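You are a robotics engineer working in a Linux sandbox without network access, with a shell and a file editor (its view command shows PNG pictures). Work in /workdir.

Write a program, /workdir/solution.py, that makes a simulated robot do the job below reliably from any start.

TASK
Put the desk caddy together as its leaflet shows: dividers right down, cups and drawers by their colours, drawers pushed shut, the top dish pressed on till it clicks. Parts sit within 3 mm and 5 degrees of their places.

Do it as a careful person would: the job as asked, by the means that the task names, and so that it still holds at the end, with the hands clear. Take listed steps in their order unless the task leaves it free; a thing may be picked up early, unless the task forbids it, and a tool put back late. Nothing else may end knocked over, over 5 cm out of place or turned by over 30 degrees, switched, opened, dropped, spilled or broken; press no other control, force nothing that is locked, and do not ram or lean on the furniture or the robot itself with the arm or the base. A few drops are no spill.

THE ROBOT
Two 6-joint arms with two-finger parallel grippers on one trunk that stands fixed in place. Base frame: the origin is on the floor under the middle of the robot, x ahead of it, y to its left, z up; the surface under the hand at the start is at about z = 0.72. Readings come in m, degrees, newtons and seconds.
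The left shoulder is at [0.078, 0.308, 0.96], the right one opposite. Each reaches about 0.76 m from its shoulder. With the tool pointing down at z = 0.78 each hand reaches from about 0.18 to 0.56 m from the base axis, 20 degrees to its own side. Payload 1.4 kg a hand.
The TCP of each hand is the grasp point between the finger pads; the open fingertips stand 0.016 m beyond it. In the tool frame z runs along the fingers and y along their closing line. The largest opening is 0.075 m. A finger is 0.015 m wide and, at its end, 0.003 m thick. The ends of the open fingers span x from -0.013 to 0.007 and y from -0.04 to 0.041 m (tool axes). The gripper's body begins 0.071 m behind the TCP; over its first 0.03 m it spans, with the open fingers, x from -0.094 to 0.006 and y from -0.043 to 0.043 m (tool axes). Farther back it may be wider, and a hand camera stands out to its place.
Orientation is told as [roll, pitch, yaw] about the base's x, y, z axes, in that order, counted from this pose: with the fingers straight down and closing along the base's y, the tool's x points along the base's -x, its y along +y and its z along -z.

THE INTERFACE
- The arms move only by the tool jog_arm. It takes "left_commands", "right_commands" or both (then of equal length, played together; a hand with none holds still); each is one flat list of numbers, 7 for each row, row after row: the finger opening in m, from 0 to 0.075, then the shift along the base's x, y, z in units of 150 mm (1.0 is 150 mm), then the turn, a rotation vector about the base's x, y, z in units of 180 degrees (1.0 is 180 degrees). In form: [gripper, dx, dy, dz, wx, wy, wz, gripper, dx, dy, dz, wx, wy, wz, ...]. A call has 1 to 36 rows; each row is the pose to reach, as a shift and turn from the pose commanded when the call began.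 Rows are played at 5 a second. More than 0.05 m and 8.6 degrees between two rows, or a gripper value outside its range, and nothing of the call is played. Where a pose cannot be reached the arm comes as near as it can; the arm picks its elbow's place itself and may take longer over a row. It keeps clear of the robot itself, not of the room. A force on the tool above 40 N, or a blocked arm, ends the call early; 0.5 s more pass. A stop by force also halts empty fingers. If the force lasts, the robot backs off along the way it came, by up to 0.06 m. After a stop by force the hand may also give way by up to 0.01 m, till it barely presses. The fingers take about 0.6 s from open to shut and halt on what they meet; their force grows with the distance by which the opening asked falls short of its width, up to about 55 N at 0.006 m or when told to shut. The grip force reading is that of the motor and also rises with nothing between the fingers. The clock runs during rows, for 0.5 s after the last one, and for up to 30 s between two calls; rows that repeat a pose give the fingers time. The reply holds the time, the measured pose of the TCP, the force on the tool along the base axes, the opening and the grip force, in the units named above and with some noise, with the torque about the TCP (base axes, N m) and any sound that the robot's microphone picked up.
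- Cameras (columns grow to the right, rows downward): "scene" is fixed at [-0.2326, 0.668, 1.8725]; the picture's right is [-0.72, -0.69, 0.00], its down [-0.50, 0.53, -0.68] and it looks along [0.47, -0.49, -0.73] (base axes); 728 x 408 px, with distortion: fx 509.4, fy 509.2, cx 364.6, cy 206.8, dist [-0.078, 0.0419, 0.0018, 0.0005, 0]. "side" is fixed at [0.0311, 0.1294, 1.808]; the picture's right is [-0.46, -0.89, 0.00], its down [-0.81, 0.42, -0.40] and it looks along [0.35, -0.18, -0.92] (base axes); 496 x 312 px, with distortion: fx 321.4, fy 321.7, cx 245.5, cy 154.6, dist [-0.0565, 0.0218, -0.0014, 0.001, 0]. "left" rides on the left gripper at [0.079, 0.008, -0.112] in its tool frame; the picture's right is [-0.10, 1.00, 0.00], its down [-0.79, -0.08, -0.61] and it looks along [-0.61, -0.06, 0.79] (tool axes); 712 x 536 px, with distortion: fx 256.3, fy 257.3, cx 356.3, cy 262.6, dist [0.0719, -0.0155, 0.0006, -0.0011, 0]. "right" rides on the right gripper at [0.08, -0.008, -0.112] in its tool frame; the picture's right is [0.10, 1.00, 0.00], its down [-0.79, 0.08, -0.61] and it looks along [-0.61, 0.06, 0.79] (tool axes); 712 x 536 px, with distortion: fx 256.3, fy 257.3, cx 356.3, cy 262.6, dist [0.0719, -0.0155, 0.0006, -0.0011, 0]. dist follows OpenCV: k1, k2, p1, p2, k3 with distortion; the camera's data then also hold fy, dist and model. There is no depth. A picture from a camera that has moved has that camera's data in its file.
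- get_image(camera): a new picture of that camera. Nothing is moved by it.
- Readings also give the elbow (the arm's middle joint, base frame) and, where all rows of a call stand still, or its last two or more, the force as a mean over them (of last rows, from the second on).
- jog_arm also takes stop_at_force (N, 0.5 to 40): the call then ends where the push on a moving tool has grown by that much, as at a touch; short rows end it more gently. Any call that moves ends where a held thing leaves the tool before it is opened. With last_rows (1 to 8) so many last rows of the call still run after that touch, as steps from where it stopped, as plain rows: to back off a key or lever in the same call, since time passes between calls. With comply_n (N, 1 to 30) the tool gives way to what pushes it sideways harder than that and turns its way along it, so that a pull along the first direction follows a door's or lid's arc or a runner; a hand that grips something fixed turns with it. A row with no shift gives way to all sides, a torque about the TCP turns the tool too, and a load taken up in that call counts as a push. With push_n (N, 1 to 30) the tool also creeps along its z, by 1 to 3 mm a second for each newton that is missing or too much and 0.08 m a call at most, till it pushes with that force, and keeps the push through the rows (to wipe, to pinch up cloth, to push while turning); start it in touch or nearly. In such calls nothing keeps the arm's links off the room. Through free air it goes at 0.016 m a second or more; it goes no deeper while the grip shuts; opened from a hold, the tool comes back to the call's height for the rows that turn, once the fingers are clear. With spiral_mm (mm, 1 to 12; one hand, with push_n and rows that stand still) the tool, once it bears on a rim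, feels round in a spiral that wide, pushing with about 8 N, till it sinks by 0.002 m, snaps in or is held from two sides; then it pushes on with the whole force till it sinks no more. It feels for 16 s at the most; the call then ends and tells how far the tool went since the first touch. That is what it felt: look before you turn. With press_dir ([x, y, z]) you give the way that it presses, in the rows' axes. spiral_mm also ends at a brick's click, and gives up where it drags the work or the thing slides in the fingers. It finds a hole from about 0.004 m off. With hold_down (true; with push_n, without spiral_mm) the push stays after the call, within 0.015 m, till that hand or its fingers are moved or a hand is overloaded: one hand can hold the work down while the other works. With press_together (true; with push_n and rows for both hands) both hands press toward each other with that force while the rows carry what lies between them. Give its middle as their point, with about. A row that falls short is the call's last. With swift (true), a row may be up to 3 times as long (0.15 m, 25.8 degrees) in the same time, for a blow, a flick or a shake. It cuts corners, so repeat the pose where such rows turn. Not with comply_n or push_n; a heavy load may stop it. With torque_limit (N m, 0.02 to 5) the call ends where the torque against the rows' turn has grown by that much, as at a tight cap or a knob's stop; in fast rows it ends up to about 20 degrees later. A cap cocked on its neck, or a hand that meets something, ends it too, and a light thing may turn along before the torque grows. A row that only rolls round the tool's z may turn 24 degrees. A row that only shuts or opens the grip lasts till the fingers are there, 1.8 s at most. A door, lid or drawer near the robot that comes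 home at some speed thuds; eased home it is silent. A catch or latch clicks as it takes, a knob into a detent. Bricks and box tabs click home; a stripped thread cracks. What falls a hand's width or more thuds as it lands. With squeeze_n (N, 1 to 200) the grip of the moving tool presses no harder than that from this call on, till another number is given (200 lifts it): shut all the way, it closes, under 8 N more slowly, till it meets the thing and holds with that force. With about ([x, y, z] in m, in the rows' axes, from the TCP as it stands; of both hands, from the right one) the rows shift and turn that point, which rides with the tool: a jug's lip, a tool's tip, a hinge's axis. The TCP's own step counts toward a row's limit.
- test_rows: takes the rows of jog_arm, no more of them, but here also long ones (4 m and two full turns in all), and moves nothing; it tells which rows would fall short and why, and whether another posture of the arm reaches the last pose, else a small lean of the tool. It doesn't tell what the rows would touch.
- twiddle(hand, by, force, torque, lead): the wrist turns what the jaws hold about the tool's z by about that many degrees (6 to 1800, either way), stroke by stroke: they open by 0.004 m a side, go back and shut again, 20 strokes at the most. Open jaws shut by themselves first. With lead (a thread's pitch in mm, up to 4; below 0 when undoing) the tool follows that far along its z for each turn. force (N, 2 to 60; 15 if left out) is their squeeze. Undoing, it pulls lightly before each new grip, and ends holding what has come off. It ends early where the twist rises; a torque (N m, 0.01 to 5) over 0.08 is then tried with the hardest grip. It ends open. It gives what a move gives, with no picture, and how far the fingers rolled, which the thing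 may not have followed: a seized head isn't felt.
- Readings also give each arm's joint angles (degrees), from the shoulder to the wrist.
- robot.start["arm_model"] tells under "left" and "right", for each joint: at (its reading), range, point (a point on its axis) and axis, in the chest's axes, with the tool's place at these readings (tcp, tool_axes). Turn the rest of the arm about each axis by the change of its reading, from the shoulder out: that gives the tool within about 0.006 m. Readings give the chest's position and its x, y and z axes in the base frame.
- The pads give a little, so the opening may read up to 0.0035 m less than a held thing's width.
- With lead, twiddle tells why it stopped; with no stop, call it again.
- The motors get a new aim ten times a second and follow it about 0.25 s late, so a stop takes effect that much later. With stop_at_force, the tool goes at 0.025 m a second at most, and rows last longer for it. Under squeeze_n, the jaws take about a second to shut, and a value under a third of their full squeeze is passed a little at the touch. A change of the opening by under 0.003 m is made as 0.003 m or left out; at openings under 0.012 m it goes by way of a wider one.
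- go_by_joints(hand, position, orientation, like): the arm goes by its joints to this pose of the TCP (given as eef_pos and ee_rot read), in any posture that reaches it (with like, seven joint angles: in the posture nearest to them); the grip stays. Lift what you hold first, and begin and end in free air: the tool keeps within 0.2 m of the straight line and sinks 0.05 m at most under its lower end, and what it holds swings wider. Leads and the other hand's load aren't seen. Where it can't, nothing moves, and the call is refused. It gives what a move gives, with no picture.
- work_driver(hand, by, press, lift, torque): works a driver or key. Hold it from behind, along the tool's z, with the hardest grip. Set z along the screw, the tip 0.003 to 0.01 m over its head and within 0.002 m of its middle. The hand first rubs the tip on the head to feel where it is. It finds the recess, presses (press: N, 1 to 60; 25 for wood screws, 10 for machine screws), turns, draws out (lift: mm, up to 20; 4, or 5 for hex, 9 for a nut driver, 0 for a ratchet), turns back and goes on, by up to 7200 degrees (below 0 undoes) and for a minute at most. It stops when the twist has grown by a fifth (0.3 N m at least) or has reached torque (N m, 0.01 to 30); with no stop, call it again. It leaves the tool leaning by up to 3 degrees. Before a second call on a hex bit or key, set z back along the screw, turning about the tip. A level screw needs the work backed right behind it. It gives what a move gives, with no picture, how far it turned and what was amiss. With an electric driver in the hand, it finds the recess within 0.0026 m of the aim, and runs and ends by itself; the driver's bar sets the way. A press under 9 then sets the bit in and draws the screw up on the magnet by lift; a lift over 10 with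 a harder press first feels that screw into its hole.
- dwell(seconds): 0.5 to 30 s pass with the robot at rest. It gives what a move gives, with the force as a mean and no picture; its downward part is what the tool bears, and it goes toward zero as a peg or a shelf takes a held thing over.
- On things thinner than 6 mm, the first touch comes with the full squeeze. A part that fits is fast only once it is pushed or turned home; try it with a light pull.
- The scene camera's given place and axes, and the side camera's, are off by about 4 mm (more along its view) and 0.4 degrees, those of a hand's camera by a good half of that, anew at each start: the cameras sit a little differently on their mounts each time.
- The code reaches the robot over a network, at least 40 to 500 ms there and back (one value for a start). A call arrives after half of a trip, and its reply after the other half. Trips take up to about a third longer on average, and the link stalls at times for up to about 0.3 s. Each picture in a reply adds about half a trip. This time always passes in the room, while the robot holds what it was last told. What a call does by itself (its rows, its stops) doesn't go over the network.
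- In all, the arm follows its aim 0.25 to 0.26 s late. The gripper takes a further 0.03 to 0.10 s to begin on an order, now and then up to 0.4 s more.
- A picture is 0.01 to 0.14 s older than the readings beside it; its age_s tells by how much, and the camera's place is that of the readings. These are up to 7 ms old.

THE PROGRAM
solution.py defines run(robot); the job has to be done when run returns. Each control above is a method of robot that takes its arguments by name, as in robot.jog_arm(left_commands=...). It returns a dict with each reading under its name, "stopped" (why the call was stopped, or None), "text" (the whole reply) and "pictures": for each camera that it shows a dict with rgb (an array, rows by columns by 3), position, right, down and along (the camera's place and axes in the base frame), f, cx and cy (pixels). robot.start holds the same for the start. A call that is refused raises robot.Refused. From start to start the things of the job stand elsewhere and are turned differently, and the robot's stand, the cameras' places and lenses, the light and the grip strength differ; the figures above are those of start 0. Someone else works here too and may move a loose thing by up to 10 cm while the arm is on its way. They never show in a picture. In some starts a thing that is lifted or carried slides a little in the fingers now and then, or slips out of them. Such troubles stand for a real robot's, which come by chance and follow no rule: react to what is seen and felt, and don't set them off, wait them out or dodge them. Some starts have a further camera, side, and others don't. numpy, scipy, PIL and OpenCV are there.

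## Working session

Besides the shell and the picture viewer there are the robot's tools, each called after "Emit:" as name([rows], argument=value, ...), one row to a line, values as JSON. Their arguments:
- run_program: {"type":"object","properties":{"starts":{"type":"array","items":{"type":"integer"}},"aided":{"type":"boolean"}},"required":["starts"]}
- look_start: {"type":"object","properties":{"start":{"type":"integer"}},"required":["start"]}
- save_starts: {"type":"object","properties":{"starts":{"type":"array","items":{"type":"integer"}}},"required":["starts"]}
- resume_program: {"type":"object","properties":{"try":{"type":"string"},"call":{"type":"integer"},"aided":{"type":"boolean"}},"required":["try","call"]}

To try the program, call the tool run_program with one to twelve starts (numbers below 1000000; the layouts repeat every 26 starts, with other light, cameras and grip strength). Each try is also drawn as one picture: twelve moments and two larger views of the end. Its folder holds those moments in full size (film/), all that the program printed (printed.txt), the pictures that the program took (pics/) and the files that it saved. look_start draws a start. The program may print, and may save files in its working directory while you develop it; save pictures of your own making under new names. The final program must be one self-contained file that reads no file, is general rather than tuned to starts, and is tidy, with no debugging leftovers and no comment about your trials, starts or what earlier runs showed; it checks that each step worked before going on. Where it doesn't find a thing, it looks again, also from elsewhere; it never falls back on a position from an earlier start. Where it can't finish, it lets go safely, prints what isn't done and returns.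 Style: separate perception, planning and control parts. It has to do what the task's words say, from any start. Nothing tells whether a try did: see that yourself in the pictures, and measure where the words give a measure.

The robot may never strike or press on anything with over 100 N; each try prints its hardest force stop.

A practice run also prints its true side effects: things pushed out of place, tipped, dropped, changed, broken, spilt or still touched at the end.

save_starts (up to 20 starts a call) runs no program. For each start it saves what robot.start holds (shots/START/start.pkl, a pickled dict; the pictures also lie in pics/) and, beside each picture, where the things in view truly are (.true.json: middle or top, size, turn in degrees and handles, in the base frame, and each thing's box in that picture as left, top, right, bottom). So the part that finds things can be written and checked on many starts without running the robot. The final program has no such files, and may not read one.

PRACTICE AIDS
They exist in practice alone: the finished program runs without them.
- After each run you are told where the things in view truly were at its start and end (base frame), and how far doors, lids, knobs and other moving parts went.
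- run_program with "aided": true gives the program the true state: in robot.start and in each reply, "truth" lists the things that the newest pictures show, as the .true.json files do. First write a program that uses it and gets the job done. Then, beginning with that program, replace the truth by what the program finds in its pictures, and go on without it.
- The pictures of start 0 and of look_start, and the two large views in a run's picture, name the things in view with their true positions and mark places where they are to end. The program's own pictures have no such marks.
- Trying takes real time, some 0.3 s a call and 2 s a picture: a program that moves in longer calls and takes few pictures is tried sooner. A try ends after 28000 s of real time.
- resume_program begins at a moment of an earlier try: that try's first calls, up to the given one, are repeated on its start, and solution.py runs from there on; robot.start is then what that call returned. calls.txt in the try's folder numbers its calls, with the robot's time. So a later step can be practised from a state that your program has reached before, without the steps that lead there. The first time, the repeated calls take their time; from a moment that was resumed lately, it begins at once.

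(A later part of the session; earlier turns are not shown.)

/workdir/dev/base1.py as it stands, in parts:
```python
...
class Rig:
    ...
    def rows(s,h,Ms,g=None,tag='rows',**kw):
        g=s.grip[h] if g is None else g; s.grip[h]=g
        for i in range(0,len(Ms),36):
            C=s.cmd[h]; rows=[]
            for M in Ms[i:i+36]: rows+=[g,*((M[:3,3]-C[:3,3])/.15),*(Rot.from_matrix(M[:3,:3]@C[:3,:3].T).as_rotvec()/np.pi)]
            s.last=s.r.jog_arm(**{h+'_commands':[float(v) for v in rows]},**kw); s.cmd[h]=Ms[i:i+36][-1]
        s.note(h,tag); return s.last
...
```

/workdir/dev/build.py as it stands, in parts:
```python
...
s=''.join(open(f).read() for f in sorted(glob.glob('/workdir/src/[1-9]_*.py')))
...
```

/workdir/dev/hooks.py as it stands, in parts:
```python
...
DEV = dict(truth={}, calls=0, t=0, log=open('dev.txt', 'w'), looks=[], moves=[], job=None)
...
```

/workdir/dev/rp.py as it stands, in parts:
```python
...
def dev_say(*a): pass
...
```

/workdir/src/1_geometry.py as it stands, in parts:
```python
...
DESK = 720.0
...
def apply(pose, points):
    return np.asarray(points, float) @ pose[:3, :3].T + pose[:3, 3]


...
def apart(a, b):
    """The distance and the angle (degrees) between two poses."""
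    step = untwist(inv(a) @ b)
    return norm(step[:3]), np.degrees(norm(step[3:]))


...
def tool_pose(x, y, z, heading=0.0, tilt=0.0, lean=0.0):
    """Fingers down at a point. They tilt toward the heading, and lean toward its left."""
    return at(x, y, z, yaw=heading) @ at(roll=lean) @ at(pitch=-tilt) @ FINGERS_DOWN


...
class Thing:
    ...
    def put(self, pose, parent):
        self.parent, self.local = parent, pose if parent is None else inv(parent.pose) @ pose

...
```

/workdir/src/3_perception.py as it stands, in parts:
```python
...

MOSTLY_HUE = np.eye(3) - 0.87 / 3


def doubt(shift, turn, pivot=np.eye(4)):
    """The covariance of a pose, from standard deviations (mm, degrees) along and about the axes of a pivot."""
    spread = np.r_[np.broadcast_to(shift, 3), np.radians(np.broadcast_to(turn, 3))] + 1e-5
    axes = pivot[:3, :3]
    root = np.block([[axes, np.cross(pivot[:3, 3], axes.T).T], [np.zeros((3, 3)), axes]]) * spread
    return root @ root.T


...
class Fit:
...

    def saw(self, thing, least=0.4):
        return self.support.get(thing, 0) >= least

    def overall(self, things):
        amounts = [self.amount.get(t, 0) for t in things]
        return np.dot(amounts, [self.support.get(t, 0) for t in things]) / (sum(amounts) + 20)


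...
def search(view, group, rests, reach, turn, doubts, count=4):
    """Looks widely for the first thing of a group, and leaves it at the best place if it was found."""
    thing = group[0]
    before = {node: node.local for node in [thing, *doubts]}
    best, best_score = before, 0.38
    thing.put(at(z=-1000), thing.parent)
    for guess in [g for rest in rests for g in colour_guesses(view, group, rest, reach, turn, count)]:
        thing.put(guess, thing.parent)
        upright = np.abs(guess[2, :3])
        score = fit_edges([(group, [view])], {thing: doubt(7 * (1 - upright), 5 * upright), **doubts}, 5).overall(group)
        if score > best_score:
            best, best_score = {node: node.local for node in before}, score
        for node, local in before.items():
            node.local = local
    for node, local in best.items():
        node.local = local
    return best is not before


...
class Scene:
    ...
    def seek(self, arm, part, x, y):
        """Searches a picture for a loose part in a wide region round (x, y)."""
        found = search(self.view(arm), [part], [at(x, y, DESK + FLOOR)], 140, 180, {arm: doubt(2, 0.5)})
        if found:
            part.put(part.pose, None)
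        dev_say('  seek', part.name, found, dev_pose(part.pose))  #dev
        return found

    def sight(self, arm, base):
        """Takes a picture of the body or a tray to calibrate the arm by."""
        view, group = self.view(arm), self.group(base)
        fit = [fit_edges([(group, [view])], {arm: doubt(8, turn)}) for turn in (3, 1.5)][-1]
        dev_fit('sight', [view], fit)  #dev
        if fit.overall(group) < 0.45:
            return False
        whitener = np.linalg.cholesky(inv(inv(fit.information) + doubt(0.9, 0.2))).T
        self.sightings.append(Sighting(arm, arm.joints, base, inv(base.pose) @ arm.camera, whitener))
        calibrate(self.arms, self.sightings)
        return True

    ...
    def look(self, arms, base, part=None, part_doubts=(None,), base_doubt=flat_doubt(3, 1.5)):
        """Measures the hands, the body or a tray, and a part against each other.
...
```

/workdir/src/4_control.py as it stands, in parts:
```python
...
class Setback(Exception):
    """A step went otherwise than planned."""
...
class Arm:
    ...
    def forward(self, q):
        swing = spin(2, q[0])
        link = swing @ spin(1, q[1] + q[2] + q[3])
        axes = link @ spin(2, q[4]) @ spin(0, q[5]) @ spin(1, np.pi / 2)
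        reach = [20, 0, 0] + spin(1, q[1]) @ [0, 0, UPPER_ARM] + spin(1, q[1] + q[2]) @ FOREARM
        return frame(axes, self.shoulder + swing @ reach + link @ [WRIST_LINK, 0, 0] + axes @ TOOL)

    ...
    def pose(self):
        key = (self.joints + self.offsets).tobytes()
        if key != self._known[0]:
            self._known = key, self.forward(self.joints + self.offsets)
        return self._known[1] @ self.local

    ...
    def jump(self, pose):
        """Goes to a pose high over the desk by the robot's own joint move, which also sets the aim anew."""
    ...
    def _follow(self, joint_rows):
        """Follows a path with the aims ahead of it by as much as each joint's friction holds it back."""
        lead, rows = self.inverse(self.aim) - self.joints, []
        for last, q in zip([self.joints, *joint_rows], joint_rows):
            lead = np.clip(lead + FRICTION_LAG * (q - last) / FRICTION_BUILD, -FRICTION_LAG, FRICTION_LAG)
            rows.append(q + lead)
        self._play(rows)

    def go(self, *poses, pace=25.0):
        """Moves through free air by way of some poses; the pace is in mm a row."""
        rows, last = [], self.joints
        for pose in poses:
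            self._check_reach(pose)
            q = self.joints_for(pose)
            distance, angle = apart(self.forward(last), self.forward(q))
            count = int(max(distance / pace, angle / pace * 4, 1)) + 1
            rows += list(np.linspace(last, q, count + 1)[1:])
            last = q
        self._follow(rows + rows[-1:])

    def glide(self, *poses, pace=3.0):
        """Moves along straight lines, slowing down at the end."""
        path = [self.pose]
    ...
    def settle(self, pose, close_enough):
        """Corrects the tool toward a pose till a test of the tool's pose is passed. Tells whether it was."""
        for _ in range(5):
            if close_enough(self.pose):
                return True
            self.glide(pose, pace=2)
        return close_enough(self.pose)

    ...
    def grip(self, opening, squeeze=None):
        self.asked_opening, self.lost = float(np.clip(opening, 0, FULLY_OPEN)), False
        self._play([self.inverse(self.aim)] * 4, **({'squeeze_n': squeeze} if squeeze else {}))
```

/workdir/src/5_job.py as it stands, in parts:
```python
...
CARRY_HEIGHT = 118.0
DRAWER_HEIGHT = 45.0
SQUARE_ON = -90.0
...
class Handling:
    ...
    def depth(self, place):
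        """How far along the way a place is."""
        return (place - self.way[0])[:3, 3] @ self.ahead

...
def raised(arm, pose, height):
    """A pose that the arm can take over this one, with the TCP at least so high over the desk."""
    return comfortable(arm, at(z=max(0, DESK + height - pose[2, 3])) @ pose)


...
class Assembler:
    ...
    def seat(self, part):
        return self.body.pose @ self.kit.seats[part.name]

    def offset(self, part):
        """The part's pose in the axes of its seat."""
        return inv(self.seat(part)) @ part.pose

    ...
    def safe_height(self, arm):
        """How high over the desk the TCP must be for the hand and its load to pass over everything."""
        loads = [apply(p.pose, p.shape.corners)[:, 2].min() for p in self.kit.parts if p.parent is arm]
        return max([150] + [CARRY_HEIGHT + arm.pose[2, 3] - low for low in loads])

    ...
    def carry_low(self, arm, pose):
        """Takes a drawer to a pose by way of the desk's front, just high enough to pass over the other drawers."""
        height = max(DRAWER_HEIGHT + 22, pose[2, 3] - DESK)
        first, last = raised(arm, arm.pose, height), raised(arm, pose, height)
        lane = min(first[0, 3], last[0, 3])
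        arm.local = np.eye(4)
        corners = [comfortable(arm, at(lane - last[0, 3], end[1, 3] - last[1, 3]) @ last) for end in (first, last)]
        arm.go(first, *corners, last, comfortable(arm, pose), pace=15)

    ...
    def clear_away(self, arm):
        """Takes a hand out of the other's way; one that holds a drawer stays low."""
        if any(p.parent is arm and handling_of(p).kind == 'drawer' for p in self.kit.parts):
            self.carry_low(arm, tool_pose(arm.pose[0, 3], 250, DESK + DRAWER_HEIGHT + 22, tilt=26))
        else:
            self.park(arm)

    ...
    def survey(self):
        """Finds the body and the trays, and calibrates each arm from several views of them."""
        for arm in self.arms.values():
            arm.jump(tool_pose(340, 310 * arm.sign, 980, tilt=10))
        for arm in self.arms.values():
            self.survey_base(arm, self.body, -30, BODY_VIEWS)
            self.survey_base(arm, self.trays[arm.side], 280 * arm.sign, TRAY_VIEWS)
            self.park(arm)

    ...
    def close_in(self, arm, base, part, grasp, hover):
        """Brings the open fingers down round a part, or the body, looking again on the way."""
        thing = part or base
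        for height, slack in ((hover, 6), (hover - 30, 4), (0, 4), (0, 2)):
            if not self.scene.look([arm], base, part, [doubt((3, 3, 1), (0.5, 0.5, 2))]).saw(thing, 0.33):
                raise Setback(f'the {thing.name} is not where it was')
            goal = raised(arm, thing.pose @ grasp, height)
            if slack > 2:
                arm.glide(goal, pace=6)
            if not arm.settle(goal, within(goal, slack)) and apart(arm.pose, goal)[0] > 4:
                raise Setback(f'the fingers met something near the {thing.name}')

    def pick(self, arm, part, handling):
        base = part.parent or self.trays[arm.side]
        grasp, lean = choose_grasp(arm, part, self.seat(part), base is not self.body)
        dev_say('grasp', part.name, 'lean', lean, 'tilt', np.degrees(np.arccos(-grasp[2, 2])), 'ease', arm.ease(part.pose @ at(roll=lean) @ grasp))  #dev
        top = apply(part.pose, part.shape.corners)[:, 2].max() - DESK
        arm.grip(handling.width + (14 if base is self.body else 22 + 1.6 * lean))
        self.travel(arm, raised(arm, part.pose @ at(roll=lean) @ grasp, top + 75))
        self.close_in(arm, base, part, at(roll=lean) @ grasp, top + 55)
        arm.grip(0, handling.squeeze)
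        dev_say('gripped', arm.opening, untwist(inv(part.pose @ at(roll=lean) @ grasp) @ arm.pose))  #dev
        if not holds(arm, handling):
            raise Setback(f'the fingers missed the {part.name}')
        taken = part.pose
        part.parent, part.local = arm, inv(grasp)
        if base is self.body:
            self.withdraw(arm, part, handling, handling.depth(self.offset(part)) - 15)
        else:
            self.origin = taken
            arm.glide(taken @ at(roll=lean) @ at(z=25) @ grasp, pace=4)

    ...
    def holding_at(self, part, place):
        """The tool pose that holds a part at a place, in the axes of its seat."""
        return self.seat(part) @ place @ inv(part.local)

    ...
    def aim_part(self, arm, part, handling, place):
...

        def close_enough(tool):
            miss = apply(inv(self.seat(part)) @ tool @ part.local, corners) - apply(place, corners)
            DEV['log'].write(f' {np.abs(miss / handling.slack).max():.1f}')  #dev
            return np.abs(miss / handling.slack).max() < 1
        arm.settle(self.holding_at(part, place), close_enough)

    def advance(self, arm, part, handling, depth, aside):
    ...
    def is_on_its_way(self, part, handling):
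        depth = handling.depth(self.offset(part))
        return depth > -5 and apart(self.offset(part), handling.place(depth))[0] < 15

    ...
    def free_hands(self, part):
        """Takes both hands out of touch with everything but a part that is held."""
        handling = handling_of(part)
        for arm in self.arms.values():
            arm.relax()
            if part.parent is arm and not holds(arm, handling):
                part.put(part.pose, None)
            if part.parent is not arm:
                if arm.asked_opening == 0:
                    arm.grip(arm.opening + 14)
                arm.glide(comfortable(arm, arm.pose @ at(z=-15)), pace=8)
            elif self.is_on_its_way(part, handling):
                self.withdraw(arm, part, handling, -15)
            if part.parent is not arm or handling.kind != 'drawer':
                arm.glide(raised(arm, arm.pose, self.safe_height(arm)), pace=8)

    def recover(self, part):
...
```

```bash
cd /workdir; cat > dev/ed.py <<'E'
def edit(p,*pairs):
    p='/workdir/src/'+p; s=open(p).read()
    for a,b in pairs:
        assert s.count(a)==1,(a,s.count(a)); s=s.replace(a,b)
    open(p,'w').write(s)
E
cd dev; python3 - <<'E'
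from ed import edit
edit('3_perception.py',
("def saw(self, thing, least=0.4):","def saw(self, thing, least=FOUND):"),
("MOSTLY_HUE = np.eye(3) - 0.87 / 3\n","FOUND = 0.45\nMOSTLY_HUE = np.eye(3) - 0.87 / 3\n"),
("best, best_score = before, 0.38","best, best_score = before, FOUND"),
("if fit.overall(group) < 0.45:","if fit.overall(group) < FOUND:"))
edit('4_control.py',
('''        self._follow(rows + rows[-1:])
''','''        self._follow(rows + rows[-1:])
        if apart(self.forward(self.joints), self.aim)[0] > 18:
            raise Setback(f'the {self.side} hand met something on its way')
'''))
edit('5_job.py',
("DRAWER_HEIGHT = 45.0","DRAWER_CARRY_HEIGHT = 86.0"),
('''        """How high over the desk the TCP must be for the hand and its load to pass over everything."""
''','''        """How high over the desk the TCP must be for the hand and its load to pass over everything."""
'''),
('''        """Takes a drawer to a pose by way of the desk's front, just high enough to pass over the other drawers."""
        height = max(DRAWER_HEIGHT + 22, pose[2, 3] - DESK)''','''        """Takes a drawer to a pose by way of the desk's front, passing over the other drawers."""
        height = max(DRAWER_CARRY_HEIGHT, pose[2, 3] - DESK)'''),
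("DESK + DRAWER_HEIGHT + 22, tilt=26","DESK + DRAWER_CARRY_HEIGHT, tilt=26"),
('''        for arm in self.arms.values():
            arm.jump(tool_pose(340, 310 * arm.sign, 980, tilt=10))
''','''        for arm in self.arms.values():
            with suppress(Setback):
                arm.jump(tool_pose(340, 310 * arm.sign, 980, tilt=10))
'''),
('''        thing = part or base
        for height, slack in ((hover, 6), (hover - 30, 4), (0, 4), (0, 2)):
            if not self.scene.look([arm], base, part, [doubt((3, 3, 1), (0.5, 0.5, 2))]).saw(thing, 0.33):''',
'''        thing = part or base
        unsure = doubt((3, 3, 1), (0.5, 0.5, 2)) if thing.parent else doubt((3, 3, 2), (1.5, 1.5, 2))
        for height, slack in ((hover, 6), (hover - 30, 4), (0, 4), (0, 2)):
            if not self.scene.look([arm], base, part, [unsure]).saw(thing, 0.33):'''),
("and apart(arm.pose, goal)[0] > 4:","and apart(arm.pose, goal)[0] > 5.5:"),
("arm.grip(handling.width + (14 if base is self.body else 22 + 1.6 * lean))",
 "arm.grip(handling.width + (14 if base is self.body else 17 if part.parent is None else 22 + 1.6 * lean))"),
('''        def close_enough(tool):
            miss = apply(inv(self.seat(part)) @ tool @ part.local, corners) - apply(place, corners)
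            DEV['log'].write(f' {np.abs(miss / handling.slack).max():.1f}')  #dev
            return np.abs(miss / handling.slack).max() < 1
        arm.settle(self.holding_at(part, place), close_enough)
''','''        def miss(tool):
            return np.abs(apply(inv(self.seat(part)) @ tool @ part.local, corners) - apply(place, corners)).max(0)
        arm.settle(self.holding_at(part, place), lambda tool: (miss(tool) < handling.slack).all())
        dev_say('  aimed', miss(arm.pose))  #dev
        if miss(arm.pose).max() > 10:
            raise Setback(f'something is in the way of the {part.name}')
'''),
('''                part.put(part.pose, None)
            if part.parent is not arm:''','''                inside = self.is_on_its_way(part, handling) and handling.depth(self.offset(part)) > handling.length / 2
                part.put(part.pose, self.body if inside else None)
            if part.parent is not arm:'''),
('''            if part.parent is not arm or handling.kind != 'drawer':
                arm.glide(raised(arm, arm.pose, self.safe_height(arm)), pace=8)
''','''            low = part.parent is arm and handling.kind == 'drawer'
            arm.glide(raised(arm, arm.pose, DRAWER_CARRY_HEIGHT if low else self.safe_height(arm)), pace=8)
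'''))
E
python3 build.py; cat build.py; awk 'length>120 {print FILENAME": "FNR": "length}' ../src/*.py
```

```text
1603 lines
import glob,sys
s=''.join(open(f).read() for f in sorted(glob.glob('/workdir/src/[1-9]_*.py')))
if 'final' in sys.argv: s=''.join(l for l in s.splitlines(True) if not l.rstrip().endswith('#dev'))
else: s+=open('/workdir/dev/hooks.py').read()
compile(s,'solution.py','exec'); open('/workdir/solution.py','w').write(s); print(len(s.splitlines()),'lines')
../src/2_product.py: 30: 122
../src/2_product.py: 71: 122
../src/2_product.py: 106: 122
../src/2_product.py: 107: 122
../src/3_perception.py: 126: 121
../src/5_job.py: 340: 121
../src/5_job.py: 367: 153
../src/5_job.py: 441: 122
```

```bash
cd /workdir; wc -l src/*.py solution.py; cat src/1_geometry.py src/2_product.py
```

```text
   172 src/1_geometry.py
   115 src/2_product.py
   417 src/3_perception.py
   206 src/4_control.py
   638 src/5_job.py
  1603 solution.py
  3151 total
"""Assembles the desk caddy: dividers, cups, drawers and top dish, in the leaflet's order.

Lengths are millimetres. A pose is a 4 x 4 matrix. The file has five parts:
geometry, the product, perception, arm control, and the planning of the job.
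"""
import itertools
from collections import Counter
from contextlib import suppress
from dataclasses import dataclass
from functools import cache

import cv2
import numpy as np
from numpy.linalg import inv, norm
from scipy.linalg import block_diag
from scipy.optimize import least_squares, minimize
from scipy.spatial import ConvexHull
from scipy.spatial.transform import Rotation

# ======================================================================== geometry

DESK = 720.0
FINGERS_DOWN = np.diag([-1.0, 1.0, -1.0, 1.0])
RANDOM = np.random.default_rng(0)


def frame(rotation, position):
    pose = np.eye(4)
    pose[:3, :3], pose[:3, 3] = rotation, position
    return pose


def at(x=0.0, y=0.0, z=0.0, roll=0.0, pitch=0.0, yaw=0.0):
    """A pose from a shift and turns (degrees) about x, then y, then z."""
    return frame(Rotation.from_euler('xyz', [roll, pitch, yaw], degrees=True).as_matrix(), [x, y, z])


def about(point, **turns):
    """A turn about a point."""
    return at(*point, **turns) @ at(*-np.asarray(point, float))


def twist(vector):
    return frame(Rotation.from_rotvec(vector[3:]).as_matrix(), vector[:3])


def untwist(pose):
    return np.r_[pose[:3, 3], Rotation.from_matrix(pose[:3, :3]).as_rotvec()]


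def apply(pose, points):
    return np.asarray(points, float) @ pose[:3, :3].T + pose[:3, 3]


def unit(vectors):
    return vectors / (norm(vectors, axis=-1, keepdims=True) + 1e-12)


def yaw_of(pose):
    return np.degrees(np.arctan2(pose[1, 0], pose[0, 0]))


def apart(a, b):
    """The distance and the angle (degrees) between two poses."""
    step = untwist(inv(a) @ b)
    return norm(step[:3]), np.degrees(norm(step[3:]))


def line(a, b, step=5.0, turn=2.0):
    """Poses along the straight way from a to b, without a."""
    distance, angle = apart(a, b)
    count = int(max(1, np.ceil(distance / step), np.ceil(angle / turn)))
    whole = untwist(inv(a) @ b)
    return [a @ twist(whole * (i + 1) / count) for i in range(count)]


def tool_pose(x, y, z, heading=0.0, tilt=0.0, lean=0.0):
    """Fingers down at a point. They tilt toward the heading, and lean toward its left."""
    return at(x, y, z, yaw=heading) @ at(roll=lean) @ at(pitch=-tilt) @ FINGERS_DOWN


def prism(outline, axis, low, high):
    """The corners of a convex outline drawn out along an axis."""
    flat = np.array(outline, float)
    return np.vstack([np.insert(flat, axis, low, axis=1), np.insert(flat, axis, high, axis=1)])


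def box(x0, x1, y0, y1, z0, z1):
    return prism([(x0, y0), (x1, y0), (x1, y1), (x0, y1)], 2, z0, z1)


class Shape:
    """A union of convex solids, with points sampled along its creases."""
    SPACING = 1.5

    def __init__(self, solids, creases=True):
        planes = [np.unique(ConvexHull(s).equations.round(6), axis=0) for s in solids]
        most = max(map(len, planes))
        self.planes = np.array([np.vstack([p] + [p[:1]] * (most - len(p))) for p in planes], np.float32)
        self.corners = np.vstack(solids)
        self.low, self.high = self.corners.min(0), self.corners.max(0)
        self.middle = (self.low + self.high) / 2
        if creases:
            self._sample_creases(solids)

    def _sample_creases(self, prisms):
        points, ways, ranks = [], [], []
        for corners in prisms:
            n = len(corners) // 2
            for i in range(n):
                j = (i + 1) % n
                for a, b in (corners[[i, j]], corners[[i + n, j + n]], corners[[i, i + n]]):
                    count = int(norm(b - a) / self.SPACING)
                    points += [a + (b - a) * (k + 0.5) / count for k in range(count)]
                    ways += [unit(b - a)] * count
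                    ranks += [k - count // 2 for k in range(count)]
        points, ways = np.array(points), np.array(ways)
        u = unit(np.cross(ways, [0.31, 0.52, 0.79]))
        v = np.cross(ways, u)
        filled = np.mean([self.contains(points + 0.1 * (np.cos(a) * u + np.sin(a) * v))
                          for a in np.linspace(0.05, 0.05 + 2 * np.pi, 24, endpoint=False)], axis=0)
        keep = np.zeros(len(points), bool)
        keep[np.unique(np.c_[points, ways ** 2].round(1), axis=0, return_index=True)[1]] = True
        keep &= filled < 0.43
        self.points, self.ways, self.ranks = points[keep], ways[keep], np.array(ranks)[keep]

    def probes(self, count):
        """Random points that should show the thing's colour, and as many that should not."""
        points = self.points[RANDOM.integers(len(self.points), size=count)] - self.middle
        half = (self.high - self.low) / 2
        inner = points * RANDOM.uniform(0.2, 0.8, (count, 1)) ** 0.33
        return self.middle + np.array([inner, points * (1 + (5 + 0.06 * half.max()) / half)])

    def contains(self, points):
        heights = np.tensordot(points, self.planes[..., :3], (1, 2)) + self.planes[..., 3]
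        return (heights <= 0).all(2).any(1)

    def cast(self, origin, rays):
        """How far each ray goes before it meets the shape, and the normal there."""
        depth, normal = np.full(len(rays), np.inf), np.zeros((len(rays), 3))
        a, b = (self.low - origin) / (rays + 1e-12), (self.high - origin) / (rays + 1e-12)
        near = np.flatnonzero(np.minimum(a, b).max(1) <= np.maximum(a, b).min(1))
        if len(near):
            slope = np.tensordot(rays[near].astype(np.float32), self.planes[..., :3], (1, 2)) + np.float32(1e-9)
            reach = -(self.planes[..., :3] @ origin + self.planes[..., 3]).astype(np.float32) / slope
            entries = np.where(slope < 0, reach, -np.inf)
            entry, leave = entries.max(2), np.where(slope > 0, reach, np.inf).min(2)
            entry[(entry > leave) | (entry < 0)] = np.inf
            rows, solid = np.arange(len(near)), entry.argmin(1)
            depth[near] = entry[rows, solid]
            normal[near] = self.planes[solid, entries[rows, solid].argmax(1), :3]
        return depth, normal


class Thing:
    """A rigid thing. Its pose is kept relative to what carries it: a tray, the body or a hand."""

    def __init__(self, name, shape, colour, parent=None, local=None):
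        self.name, self.shape, self.colour = name, shape, np.array(colour, float)
        self.parent, self.local = parent, np.eye(4) if local is None else local

    @property
    def pose(self):
        return self.local if self.parent is None else self.parent.pose @ self.local

    def put(self, pose, parent):
        self.parent, self.local = parent, pose if parent is None else inv(parent.pose) @ pose

    def moves_with(self, other):
        return other is self or other is self.parent or (
            isinstance(self.parent, Thing) and self.parent.moves_with(other))


# ======================================================================== the product
# Each thing has its origin in the middle of its underside, x to the right and y to the rear.

DESK_COLOUR = (1.0, 1.0, 1.0)
COLOURS = {'cream': (2.8, 2.7, 2.36), 'teal': (0.65, 1.0, 1.0), 'steel': (1.45, 1.6, 1.68),
           'grey': (1.68, 1.82, 1.88), 'blue': (0.6, 1.0, 1.6), 'pink': (1.55, 0.98, 1.08),
           'red': (1.55, 0.57, 0.51), 'yellow': (2.3, 1.8, 0.6), 'green': (0.81, 1.52, 0.96),
           'black': (0.92, 0.92, 0.9)}
FLOOR = 4.0
TOWER_X, BAY_X = -90.0, 28.5


def body_solids():
    solids = [box(-120, 120, -60, 60, 0, 4), box(-120, -117, -60, 60, 4, 100), box(-63, -60, -60, 60, 4, 100),
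              box(-117, -63, 57, 60, 4, 100), box(-117, -63, -60, -57, 94, 100),
              box(-60, 117, -60, -57, 4, 42), box(-60, 117, 57, 60, 4, 78),
              prism([(-60, 4), (60, 4), (60, 78), (-60, 42)], 0, 117, 120)]
    solids += [box(-117, -63, -60, 57, z, z + 3) for z in (31, 61, 91)]
    for (y, height), x, side in itertools.product(((-19, 44), (19, 60)), (-60, 113), (-1, 1)):
        solids.append(box(x, x + 4, y + 1.9 * side, y + 5 * side, 4, height))
    return solids


class BodyShape(Shape):
    """The body is known by its tower and walls against the desk, whatever stands in its bay."""
    BRIGHT = [(-115, -65, -50, 55, 80, 98)] * 2 + [(-58, 115, -60, -57, 5, 38)] * 2 + [
        (-58, 115, 57, 60, 68, 76), (117, 120, -55, 40, 30, 42)]
    DARK = [(-120, 120, -76, -67, 0, 0)] * 2 + [
        (-140, -128, -60, 0, 0, 0), (128, 140, -60, 0, 0, 0), (-145, -130, -40, 60, 95, 100), (130, 145, -40, 30, 45, 60)]

    def probes(self, count):
        limits = np.array([self.BRIGHT, self.DARK])[:, np.arange(count) % 6]
        return RANDOM.uniform(limits[..., ::2], limits[..., 1::2])


def long_divider_solids(height, slot_floor):
    solids = [box(-88, 88, -1.5, 1.5, 0, slot_floor),
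              prism([(-27.5, slot_floor), (27.5, slot_floor), (27.5, height - 2), (25.5, height),
                     (-25.5, height), (-27.5, height - 2)], 1, -1.5, 1.5)]
    for s in (-1, 1):
        solids.append(prism([(88 * s, slot_floor), (31.5 * s, slot_floor), (31.5 * s, height - 2),
                             (33.5 * s, height), (88 * s, height)], 1, -1.5, 1.5))
    return solids


def cross_divider_solids():
    ys, feet = (-56.5, -21, -17, 17, 21, 56.5), (0, 27, 0, 36, 0)
    tops = [59 + y * 34 / 113 for y in ys]
    return [prism([(ys[i], z), (ys[i + 1], z), (ys[i + 1], tops[i + 1]), (ys[i], tops[i])], 0, -1.5, 1.5)
            for i, z in enumerate(feet)]


def ring(width, depth, inset, corner):
    """The outline of a rectangle whose corners are cut off."""
    a, b, c = width / 2 - inset, depth / 2 - inset, max(corner - 0.6 * inset, 0.3)
    return [(c - a, -b), (a - c, -b), (a, c - b), (a, b - c), (a - c, b), (c - a, b), (-a, b - c), (-a, c - b)]


def tub_solids(width, depth, height, wall, corner, floor, draft):
    """An open box with rounded corners, whose sides draw in by a draft toward the bottom."""
    def level(z, inset):
        return np.insert(ring(width, depth, inset + draft * (1 - z / height), corner + 0.6 * draft * (1 - z / height)),
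                         2, z, axis=1)
    walls = [np.vstack([np.vstack([level(z, 0)[[i - 1, i]], level(z, wall)[[i, i - 1]]]) for z in (floor, height)])
             for i in range(8)]
    return [np.vstack([level(0, 0), level(floor, 0)])] + walls


def drawer_solids():
    nose = np.vstack([box(-26.5, 26.5, 51, 51, 0, 25.7)[[0, 1, 5, 4]], box(-25.2, 25.2, 57, 57, 1.3, 24.4)[[0, 1, 5, 4]]])
    return [box(-26.5, 26.5, -59, 51, 0, 3), box(-26.5, -23.5, -59, 51, 3, 25.7), box(23.5, 26.5, -59, 51, 3, 25.7),
            box(-23.5, 23.5, -59, -56, 3, 25.7), box(-9, 9, -71, -59, 8, 18), nose]


def holder_solids():
    solids = []
    for side in (-1, 1):
        solids += [box(-15, 15, y + 2 * side, y + 6.7 * side, 4, 18) for y in (80, 130)]
        solids += [box(x + 2 * side, x + 6.7 * side, -27, 3, 4, 18) for x in (-35, 35)]
    return solids


def finger_corners(side):
    """A finger and a small margin, in tool axes, with its pad at y = 0."""
    sections = ((17.5, -5, 5), (0, -20, 9), (-20, -40, 16), (-40, -63, 25), (-62, -88, 30))
    return np.array([(x, y * side, z) for z, far, thick in sections for x in (far, 9) for y in (-1, thick)], float)


class Kit:
    """The caddy's parts, where they are packed, and where the leaflet puts them."""

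    def __init__(self):
        tray = tub_solids(200, 330, 10.7, 2.5, 7, FLOOR, 0)
        self.body = Thing('body', BodyShape(body_solids()), COLOURS['cream'])
        self.dividers_tray = Thing('dividers tray', Shape(tray + holder_solids()), COLOURS['teal'])
        self.drawers_tray = Thing('drawers tray', Shape(tray), COLOURS['teal'])
        cross = Shape(cross_divider_solids())
        drawer = Shape(drawer_solids())
        right, left = self.dividers_tray, self.drawers_tray
        leaflet = (
            ('low long divider', Shape(long_divider_solids(54, 26)), 'steel', right, (0, 80), (BAY_X, -19, FLOOR)),
            ('tall long divider', Shape(long_divider_solids(70, 34)), 'steel', right, (0, 130), (BAY_X, 19, FLOOR)),
            ('left cross divider', cross, 'steel', right, (-35, -12), (BAY_X - 29.5, 0, FLOOR)),
            ('right cross divider', cross, 'steel', right, (35, -12), (BAY_X + 29.5, 0, FLOOR)),
            ('blue cup', Shape(tub_solids(54, 34, 98, 2, 2.6, 2, 1.7)), 'blue', right, (-45, -122), (BAY_X, 38.7, FLOOR)),
            ('pink cup', Shape(tub_solids(54, 34, 74, 2, 2.6, 2, 1.7)), 'pink', right, (45, -122), (BAY_X, -38.7, FLOOR)),
            ('red drawer', drawer, 'red', left, (-43, -69.5), (TOWER_X, 0, 4)),
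            ('yellow drawer', drawer, 'yellow', left, (43, -69.5), (TOWER_X, 0, 34)),
            ('green drawer', drawer, 'green', left, (-43, 85.5), (TOWER_X, 0, 64)),
            ('top dish', Shape(tub_solids(53, 113, 22, 2, 2.3, 2, 2)), 'grey', left, (43, 82), (TOWER_X, 0, 94)))
        self.parts = [Thing(name, shape, COLOURS[colour], tray, at(*packed, FLOOR))
                      for name, shape, colour, tray, packed, _ in leaflet]
        self.seats = {row[0]: at(*row[-1]) for row in leaflet}
```

```bash
cd /workdir; cat src/3_perception.py
```

```text
# ======================================================================== perception
# Things are found by their colour and then measured by fitting their model's edges to the pictures.

FOUND = 0.45
MOSTLY_HUE = np.eye(3) - 0.87 / 3


def doubt(shift, turn, pivot=np.eye(4)):
    """The covariance of a pose, from standard deviations (mm, degrees) along and about the axes of a pivot."""
    spread = np.r_[np.broadcast_to(shift, 3), np.radians(np.broadcast_to(turn, 3))] + 1e-5
    axes = pivot[:3, :3]
    root = np.block([[axes, np.cross(pivot[:3, 3], axes.T).T], [np.zeros((3, 3)), axes]]) * spread
    return root @ root.T


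def flat_doubt(shift, turn):
    """The doubt about a thing that stands on something level."""
    return doubt((shift, shift, 0), (0, 0, turn))


def camera_pose(picture):
    axes = np.array([picture['right'], picture['down'], picture['along']], float).T
    return frame(Rotation.from_matrix(axes).as_matrix(), np.array(picture['position']) * 1000)


class View:
    """A picture, the camera that took it, and the things that may stand in it."""

    def __init__(self, picture, owner, things):
        self.owner, self.things = owner, things
        self.image = cv2.GaussianBlur(picture['rgb'].astype(np.float32), (0, 0), 0.7)
        self.size = np.array(self.image.shape[1::-1])
        self.focal = np.array([picture['f'], picture.get('fy', picture['f'])])
        self.centre = np.array([picture['cx'], picture['cy']]) - 0.5
        self.distortion = picture.get('dist', np.zeros(5))

    def project(self, points):
        local = apply(inv(self.owner.camera), points)
        x, y = np.moveaxis(local[..., :2] / np.maximum(local[..., 2:], 1.0), -1, 0).clip(-2, 2)
        k1, k2, p1, p2, k3 = self.distortion
        r2 = np.minimum(x * x + y * y, 4)
        gain = 1 + r2 * (k1 + r2 * (k2 + r2 * k3))
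        bent = np.stack([x * gain + 2 * p1 * x * y + p2 * (r2 + 2 * x * x),
                         y * gain + 2 * p2 * x * y + p1 * (r2 + 2 * y * y)], -1)
        return np.where(local[..., 2:] > 15, self.centre + self.focal * bent, -1e4)

    def inside(self, pixels, margin=0):
        return ((pixels >= margin) & (pixels <= self.size - 1 - margin)).all(-1)

    def trace(self, rays):
        """For each ray from the camera: the depth, the thing met (-1 the desk, -2 unknown) and its normal."""
        origin = self.owner.camera[:3, 3]
        depth = (DESK - 0.5 - origin[2]) / np.minimum(rays[:, 2], -1e-6)
        ahead = origin[0] + depth * rays[:, 0]
        met, normals = np.where((ahead > 250) & (ahead < 740), -1, -2), np.tile([0.0, 0, 1], (len(rays), 1))
        for k, thing in enumerate(self.things):
            pose = thing.pose
            reach, normal = thing.shape.cast(apply(inv(pose), origin), rays @ pose[:3, :3])
            nearer = reach < depth
            depth[nearer], met[nearer], normals[nearer] = reach[nearer], k, normal[nearer] @ pose[:3, :3].T
        return depth, met, normals

    def likeness(self, colour):
        """How well each pixel fits a colour, taking the grey desk and gripper as the reference."""
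        grid = np.mgrid[-1.1:1.1:40j, -0.9:0.9:30j].reshape(2, -1).T
        rays = unit(np.c_[grid, np.ones(len(grid))]) @ self.owner.camera[:3, :3].T
        met = self.trace(rays)[1]
        pixels = self.project(self.owner.camera[:3, 3] + 100 * rays)
        grey = np.array([t.name == 'hand' for t in self.things] + [False, True])[met] & self.inside(pixels)
        reference = np.median(self.image[tuple(pixels[grey].astype(int).T[::-1])], axis=0)
        error = np.log((cv2.GaussianBlur(self.image, (0, 0), 1.0) + 2) / (reference + 2) / colour)
        hue = np.log(colour) - np.log(colour).mean()
        bright = error.mean(2)
        along = error @ unit(hue)
        aside = error @ np.cross(unit(hue), unit(np.ones(3)))
        return np.exp(-0.5 * ((bright / 0.55) ** 2 + (along / (0.05 + 0.4 * norm(hue))) ** 2
                              + (aside / (0.05 + 0.15 * norm(hue))) ** 2))


class Outline:
    """The edges of some things that a view should show, and the contrast expected across each."""

    def __init__(self, view, things, gap=3.0):
        self.view, self.things = view, things
        origin = view.owner.camera[:3, 3]
        points = np.vstack([apply(t.pose, t.shape.points) for t in things])
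        ways = np.vstack([t.shape.ways @ t.pose[:3, :3].T for t in things])
        ranks = np.concatenate([t.shape.ranks for t in things])
        whose = np.repeat(np.arange(len(things)), [len(t.shape.ranks) for t in things])
        pixels = view.project(points)
        along = view.project(points + ways) - pixels
        stride = 2 ** np.ceil(np.log2(np.maximum(gap / (Shape.SPACING * norm(along, axis=1) + 0.05), 1)))
        keep = np.flatnonzero(view.inside(pixels, 5) & (ranks % stride == 0))
        keep = keep[view.trace(unit(points[keep] - origin))[0] > norm(points[keep] - origin, axis=1) - 0.4]
        points, ways, pixels, whose = points[keep], ways[keep], pixels[keep], whose[keep]
        across = unit(along[keep])[:, ::-1] * [-1, 1]
        slopes = np.stack([((view.project(points + 0.1 * e) - pixels) * across).sum(1) * 10 for e in np.eye(3)], 1)
        aside = unit(np.cross(ways, points - origin))
        aside *= 0.6 / ((slopes * aside).sum(1, keepdims=True) + 1e-9)
        contrast, worth = self._expect(np.array([view.things.index(t) for t in things])[whose], unit(points - origin),
                                       view.trace(unit(points - aside - origin)),
                                       view.trace(unit(points + aside - origin)))
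        keep = worth > 0
        self.points, self.pixels, self.across, self.whose = points[keep], pixels[keep], across[keep], whose[keep]
        self.slopes, self.contrast, self.worth = slopes[keep], contrast[keep], worth[keep]

    def __len__(self):
        return len(self.points)

    def _expect(self, own, rays, before, after):
        """The step in log colour across each edge (zero where its sign is unknown) and how much the edge counts."""
        things = self.view.things
        colours = np.log([t.colour for t in things] + [DESK_COLOUR] * 2)
        hands = np.array([t.name == 'hand' for t in things] + [False] * 2)
        (depth_a, met_a, normal_a), (depth_b, met_b, normal_b) = before, after
        jump = np.abs(depth_b - depth_a) > 5
        front = np.where(jump, np.sign(depth_a - depth_b), 0)
        shading = 0.25 * (normal_b - normal_a)[:, 2] + 0.15 * front * np.where(front > 0, normal_b.T, normal_a.T)[2]
        walled = np.array([t.name == 'body' for t in things] + [False] * 2)
        for sign, (depth, met, normal) in ((1, before), (-1, after)):
            low = self.view.owner.camera[2, 3] + depth * rays[:, 2] < DESK + FLOOR + 1
            shading += 0.5 * sign * (jump & walled[met] & low & (normal[:, 2] > 0.9))
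        contrast = colours[met_b] - colours[met_a] + shading[:, None]
        strong = norm(contrast, axis=1)
        grazing = (met_a == own) & ((normal_a * rays).sum(1) > -0.2) | (met_b == own) & ((normal_b * rays).sum(1) > -0.2)
        unsure = (met_a == -2) | (met_b == -2) | (strong < 0.2) | (grazing & (met_a == met_b))
        worth = np.where(unsure | grazing, 0.35, np.clip(0.4 + 0.6 * strong, 0, 1))
        rounded = (met_a == met_b) & ~jump & ((normal_a * normal_b).sum(1) > 0.5)
        worth[((met_a != own) & (met_b != own)) | hands[met_a] | hands[met_b] | rounded] = 0
        return np.where(unsure[:, None], 0, contrast), worth

    def jacobian(self, nodes):
        """How far each edge moves across itself, in pixels, as each node is nudged in its own axes."""
        blocks = []
        for node in nodes:
            sign = np.array([[int(t.moves_with(node)) - int(node is self.view.owner)] for t in self.things])
            pose, slopes = node.pose, self.slopes * sign[self.whose]
            blocks += [slopes @ pose[:3, :3], np.cross(self.points - pose[:3, 3], slopes) @ pose[:3, :3]]
        return np.hstack(blocks)

    def find_steps(self, centres, reach, most):
        """The places (pixels across each edge) and strengths of the fitting colour steps in the picture."""
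        places = centres[:, None] + np.arange(-reach - 1, reach + 1.01, 0.5)
        pixels = self.pixels[:, None] + places[..., None] * self.across[:, None]
        along = (self.across[:, ::-1] * [1.5, -1.5])[:, None]
        profile = sum(cv2.remap(self.view.image, (pixels + k * along).astype(np.float32), None, cv2.INTER_CUBIC,
                                borderMode=cv2.BORDER_REPLICATE) for k in (-1, 0, 1)) / 3
        slope = profile[:, 2:] - profile[:, :-2]
        steep = norm(slope, axis=2)
        before, here, after = steep[:, :-2], steep[:, 1:-1], steep[:, 2:]
        places = places[:, 2:-2] + 0.25 * (before - after) / np.minimum(before - 2 * here + after, -1e-6)
        relative = slope[:, 1:-1] / (np.maximum(profile[:, 2:-2], 0) + 12)
        height = norm(relative, axis=2)
        expected = norm(self.contrast, axis=1, keepdims=True)
        agree = (unit(relative @ MOSTLY_HUE) * unit(self.contrast @ MOSTLY_HUE)[:, None]).sum(2)
        agree = np.where(expected > 0, agree.clip(0), 1)
        strength = agree * height ** 2 / (height ** 2 + (0.025 + 0.04 * expected) ** 2)
        strength *= (here >= before) & (here > after) & self.view.inside(pixels[:, 2:-2], 2)
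        best = np.argsort(-strength, axis=1)[:, :most]
        return np.take_along_axis(places, best, 1), np.take_along_axis(strength, best, 1)


def attract(places, strengths, offsets, width):
    """For edges lying at these offsets: how sure each is to be on a step, and how far off that step is."""
    gaps = places - offsets[..., None]
    likeness = strengths * np.exp(-0.5 * (gaps / width) ** 2)
    total = likeness.sum(-1)
    return total / (total + 0.25), (likeness * gaps).sum(-1) / (total + 1e-9), likeness.max(-1)


def best_offsets(worth, centres, basis, places, strengths):
    """Searches the shifts centres + basis @ z, z about normal, for the one that puts most edges on steps."""
    some = np.arange(len(worth))[::max(1, len(worth) // 130)]
    centres_all, basis_all = centres, basis
    centres, basis, places, strengths = centres[some], basis[some], places[some], strengths[some]
    worth = worth[some] / worth[some].sum()

    def merit(z, width):
        return attract(places, strengths, centres + z @ basis.T, width)[2] @ worth - 0.004 * (z * z).sum(1)

    spread = np.sqrt((basis ** 2).sum(1).mean())
    width = np.clip(0.3 * spread, 1.2, 6)
    z = RANDOM.normal(size=(int(np.clip(200 * spread, 100, 2000)), basis.shape[1])) * 1.3
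    z[0] = 0
    z = z[np.r_[0, np.argsort(-merit(z, width))[:30]]]
    for width in np.geomspace(width, 0.9, 12):
        sure, gaps, _ = attract(places, strengths, centres + z @ basis.T, width)
        weighted = (sure * worth * 40 / width ** 2)[..., None] * basis
        pull = (weighted * gaps[..., None]).sum(1) - z
        z += np.linalg.solve(weighted.transpose(0, 2, 1) @ basis + np.eye(basis.shape[1]), pull[..., None])[..., 0]
    return centres_all + basis_all @ z[merit(z, 1.0).argmax()]


def match(outlines, centres, basis=None):
    """Matches outlines to their pictures, within the shifts of a basis if there is one.

    Gives, for each edge, how sure the match is, its offset in pixels and how well it fits."""
    reach = 3 if basis is None else int(np.clip(3 * np.percentile(norm(basis, axis=1), 80) + 3, 4, 45))
    pieces = np.split(centres, np.cumsum([len(o) for o in outlines]))
    places, strengths = map(np.vstack, zip(*(o.find_steps(c, reach, 3 + reach // 6) for o, c in zip(outlines, pieces))))
    if basis is not None:
        centres = best_offsets(np.concatenate([o.worth for o in outlines]), centres, basis, places, strengths)
    sure, gaps, likeness = attract(places, strengths, centres, 1.0)
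    return sure, centres + gaps, likeness


@dataclass
class Fit:
    """For each thing, the share of its edges that were found and how many were looked for."""
    support: dict
    amount: dict
    information: np.ndarray

    def saw(self, thing, least=FOUND):
        return self.support.get(thing, 0) >= least

    def overall(self, things):
        amounts = [self.amount.get(t, 0) for t in things]
        return np.dot(amounts, [self.support.get(t, 0) for t in things]) / (sum(amounts) + 20)


def fit_edges(stages, doubts, rounds=4):
    """Corrects the poses of doubtful things and hands so that the things' edges lie on the pictures' edges.

    A stage is some things and the views they are matched in, within the doubt that earlier stages have left."""
    nodes = list(doubts)
    prior, moved = block_diag(*(inv(doubts[n]) for n in nodes)), np.zeros(6 * len(nodes))
    for round_number in range(rounds):
        searching = round_number < rounds - 2
        normal, pull = prior.copy(), -prior @ moved
        found, amount = Counter(), Counter()
        for things, views in stages:
            outlines = [o for o in (Outline(v, things, 5.0 if searching else 3.0) for v in views) if o.worth.sum() > 5]
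            if not outlines:
                continue
            jacobian = np.vstack([o.jacobian(nodes) for o in outlines])
            centres, basis = np.zeros(len(jacobian)), None
            if searching:
                room = np.linalg.cholesky(inv(prior + 0.05 * (normal - prior)))
                u, s, _ = np.linalg.svd(jacobian @ room, full_matrices=False)
                basis = (u * s)[:, :9]
                if round_number:
                    basis *= min(1.0, 3.0 / np.sqrt((basis ** 2).sum(1).mean() + 1e-9))
                else:
                    centres = jacobian @ np.linalg.solve(normal, pull)
            sure, offsets, likeness = match(outlines, centres, basis)
            for outline, (k, thing) in itertools.product(outlines, enumerate(things)):
                worth = np.concatenate([o.worth * (o.whose == k) * (o is outline) for o in outlines])
                found[thing] += likeness @ worth
                amount[thing] += worth.sum()
                if likeness @ worth > 0.3 * worth.sum() + 0.5:
                    weights = sure * worth / (0.25 + sure @ worth / 120)
                    normal += jacobian.T @ (weights[:, None] * jacobian)
                    pull += jacobian.T @ (weights * offsets)
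        step = np.linalg.solve(normal, pull)
        moved += step
        for node, nudge in zip(nodes, step.reshape(-1, 6)):
            node.local = node.local @ twist(nudge)
    return Fit({t: found[t] / (amount[t] + 2) for t in found}, amount, normal)


def colour_guesses(view, group, rest, reach, turn, count):
    """The best places, by colour alone, for a group whose first thing rests like `rest`, within a reach and a turn."""
    probes = []
    for thing in group:
        pose = rest @ inv(group[0].pose) @ thing.pose
        probes.append((cv2.GaussianBlur(view.likeness(thing.colour), (0, 0), 2.0),
                       apply(pose, thing.shape.probes(30 + 90 // len(group))) - rest[:3, 3]))
    size = (group[0].shape.high - group[0].shape.low).max()
    steps = np.arange(-reach, reach + 1, 3 + size / 60)
    shifts = np.array([(x, y, 0) for x in steps for y in steps]) + rest[:3, 3]
    yaws = np.arange(-turn, turn + 1, np.clip(1200 / size, 4, 10))
    scores = np.zeros((len(yaws), len(shifts)))
    for (i, yaw), (likeness, points) in itertools.product(enumerate(yaws), probes):
        pixels = view.project(shifts[:, None, None] + apply(at(yaw=yaw), points))
        column, row = np.moveaxis(pixels.round().clip(0, view.size - 1).astype(int), -1, 0)
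        seen = view.inside(pixels)
        means = (likeness[row, column] * seen).sum(2) / (seen.sum(2) + 0.3 * points.shape[1])
        scores[i] += means[:, 0] - 0.8 * means[:, 1]
    guesses = []
    for _ in range(count):
        i, j = np.unravel_index(scores.argmax(), scores.shape)
        guesses.append(frame(at(yaw=yaws[i])[:3, :3] @ rest[:3, :3], shifts[j]))
        scores[np.ix_(np.abs(yaws - yaws[i]) < 11, norm(shifts - shifts[j], axis=1) < 8 + size / 20)] = -9
    return guesses


def search(view, group, rests, reach, turn, doubts, count=4):
    """Looks widely for the first thing of a group, and leaves it at the best place if it was found."""
    thing = group[0]
    before = {node: node.local for node in [thing, *doubts]}
    best, best_score = before, FOUND
    thing.put(at(z=-1000), thing.parent)
    for guess in [g for rest in rests for g in colour_guesses(view, group, rest, reach, turn, count)]:
        thing.put(guess, thing.parent)
        upright = np.abs(guess[2, :3])
        score = fit_edges([(group, [view])], {thing: doubt(7 * (1 - upright), 5 * upright), **doubts}, 5).overall(group)
        if score > best_score:
            best, best_score = {node: node.local for node in before}, score
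        for node, local in before.items():
            node.local = local
    for node, local in best.items():
        node.local = local
    return best is not before


@dataclass
class Sighting:
    """Where a hand's camera stood relative to a thing, at some joint readings."""
    arm: object
    joints: np.ndarray
    thing: Thing
    camera: np.ndarray
    whitener: np.ndarray


def calibrate(arms, sightings):
    """Finds each arm's joint zero errors and camera mount, and the places of the sighted things."""
    things = list(dict.fromkeys(s.thing for s in sightings))
    spread = np.r_[np.radians([0.8, 1.3, 1.5, 2.0, 2.0, 2.5]), 1.5, 1.5, 3.0, np.radians([0.25] * 3)]

    def unpack(x):
        errors = x[:12 * len(arms)].reshape(-1, 12) * spread
        places = x[12 * len(arms):].reshape(-1, 3)
        return ({arm: (e[:6], arm.told_mount @ twist(e[6:])) for arm, e in zip(arms, errors)},
                {t: at(px, py, DESK, yaw=yaw) for t, (px, py, yaw) in zip(things, places)})

    def residuals(x):
        models, places = unpack(x)
        out = [x[:12 * len(arms)]]
        for s in sightings:
            offsets, mount = models[s.arm]
            miss = s.whitener @ untwist(mount @ inv(places[s.thing] @ s.camera) @ s.arm.forward(s.joints + offsets))
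            out.append(miss / (1 + miss @ miss / 25) ** 0.25)
        return np.concatenate(out)

    start = np.concatenate([np.zeros(12 * len(arms))] + [[*t.pose[:2, 3], yaw_of(t.pose)] for t in things])
    models, places = unpack(least_squares(residuals, start, x_scale='jac', max_nfev=25).x)
    for arm, (offsets, mount) in models.items():
        arm.offsets, arm.mount, arm.local = offsets, mount, np.eye(4)
    for thing, pose in places.items():
        thing.local = pose


class Scene:
    """What the robot knows of the things on the desk, and its ways to learn more."""

    def __init__(self, kit, arms):
        self.kit, self.arms = kit, arms
        self.known, self.sightings = [], []

    def view(self, arm):
        return View(arm.picture(), arm, self.known + [t for a in self.arms for t in (*a.fingers, a.palm)])

    def group(self, base):
        """A tray with what is still packed on it, or the body."""
        return [base] + [p for p in self.kit.parts if p.parent is base and base is not self.kit.body]

    def discover(self, arm, base, x, y):
        """Searches a picture for the body or a tray in a wide region round (x, y)."""
        group = self.group(base)
        self.known += [t for t in [base] + self.kit.parts if t.moves_with(base) and t not in self.known]
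        found = search(self.view(arm), group, [at(x, y, DESK, yaw=-90)], 150, 48, {arm: doubt(5, 2)})
        dev_say('  discover', base.name, found, dev_pose(base.pose))  #dev
        return found

    def seek(self, arm, part, x, y):
        """Searches a picture for a loose part in a wide region round (x, y)."""
        found = search(self.view(arm), [part], [at(x, y, DESK + FLOOR)], 140, 180, {arm: doubt(2, 0.5)})
        if found:
            part.put(part.pose, None)
        dev_say('  seek', part.name, found, dev_pose(part.pose))  #dev
        return found

    def sight(self, arm, base):
        """Takes a picture of the body or a tray to calibrate the arm by."""
        view, group = self.view(arm), self.group(base)
        fit = [fit_edges([(group, [view])], {arm: doubt(8, turn)}) for turn in (3, 1.5)][-1]
        dev_fit('sight', [view], fit)  #dev
        if fit.overall(group) < FOUND:
            return False
        whitener = np.linalg.cholesky(inv(inv(fit.information) + doubt(0.9, 0.2))).T
        self.sightings.append(Sighting(arm, arm.joints, base, inv(base.pose) @ arm.camera, whitener))
        calibrate(self.arms, self.sightings)
        return True

    def forget(self, base):
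        """Ties the sightings so far to the place where a thing stood, as it may have been moved since."""
        former = Thing(base.name, base.shape, base.colour, local=base.pose)
        for sighting in self.sightings:
            if sighting.thing is base:
                sighting.thing = former

    def look(self, arms, base, part=None, part_doubts=(None,), base_doubt=flat_doubt(3, 1.5)):
        """Measures the hands, the body or a tray, and a part against each other.

        Each further doubt about the part is tried only while the fit is poor."""
        views = [self.view(arm) for arm in arms]
        doubts = {base: base_doubt, **{arm: doubt(2.5, 0.5) for arm in arms}}
        stages = [([t for t in self.group(base) if t is not part], [view]) for view in views]
        stages += [([part], views)] if part else []
        before = {node: node.local for node in [*doubts, part or base]}
        results = []
        for rank, part_doubt in enumerate(part_doubts):
            if not rank: dev_before(views, stages, {**doubts, part or base: part_doubt if part else base_doubt})  #dev
            fit = fit_edges(stages, {**doubts, part: part_doubt} if part else doubts)
            results.append((fit.support.get(part or base, 0) - 0.03 * rank, fit, {n: n.local for n in before}))
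            for node, local in before.items():
                node.local = local
            if fit.saw(part or base, 0.5):
                break
        _, fit, found = max(results, key=lambda result: result[0])
        for node in before if fit.saw(part or base, 0.25) else ():
            node.local = found[node]
        dev_fit('look', views, fit, part)  #dev
        return fit
```

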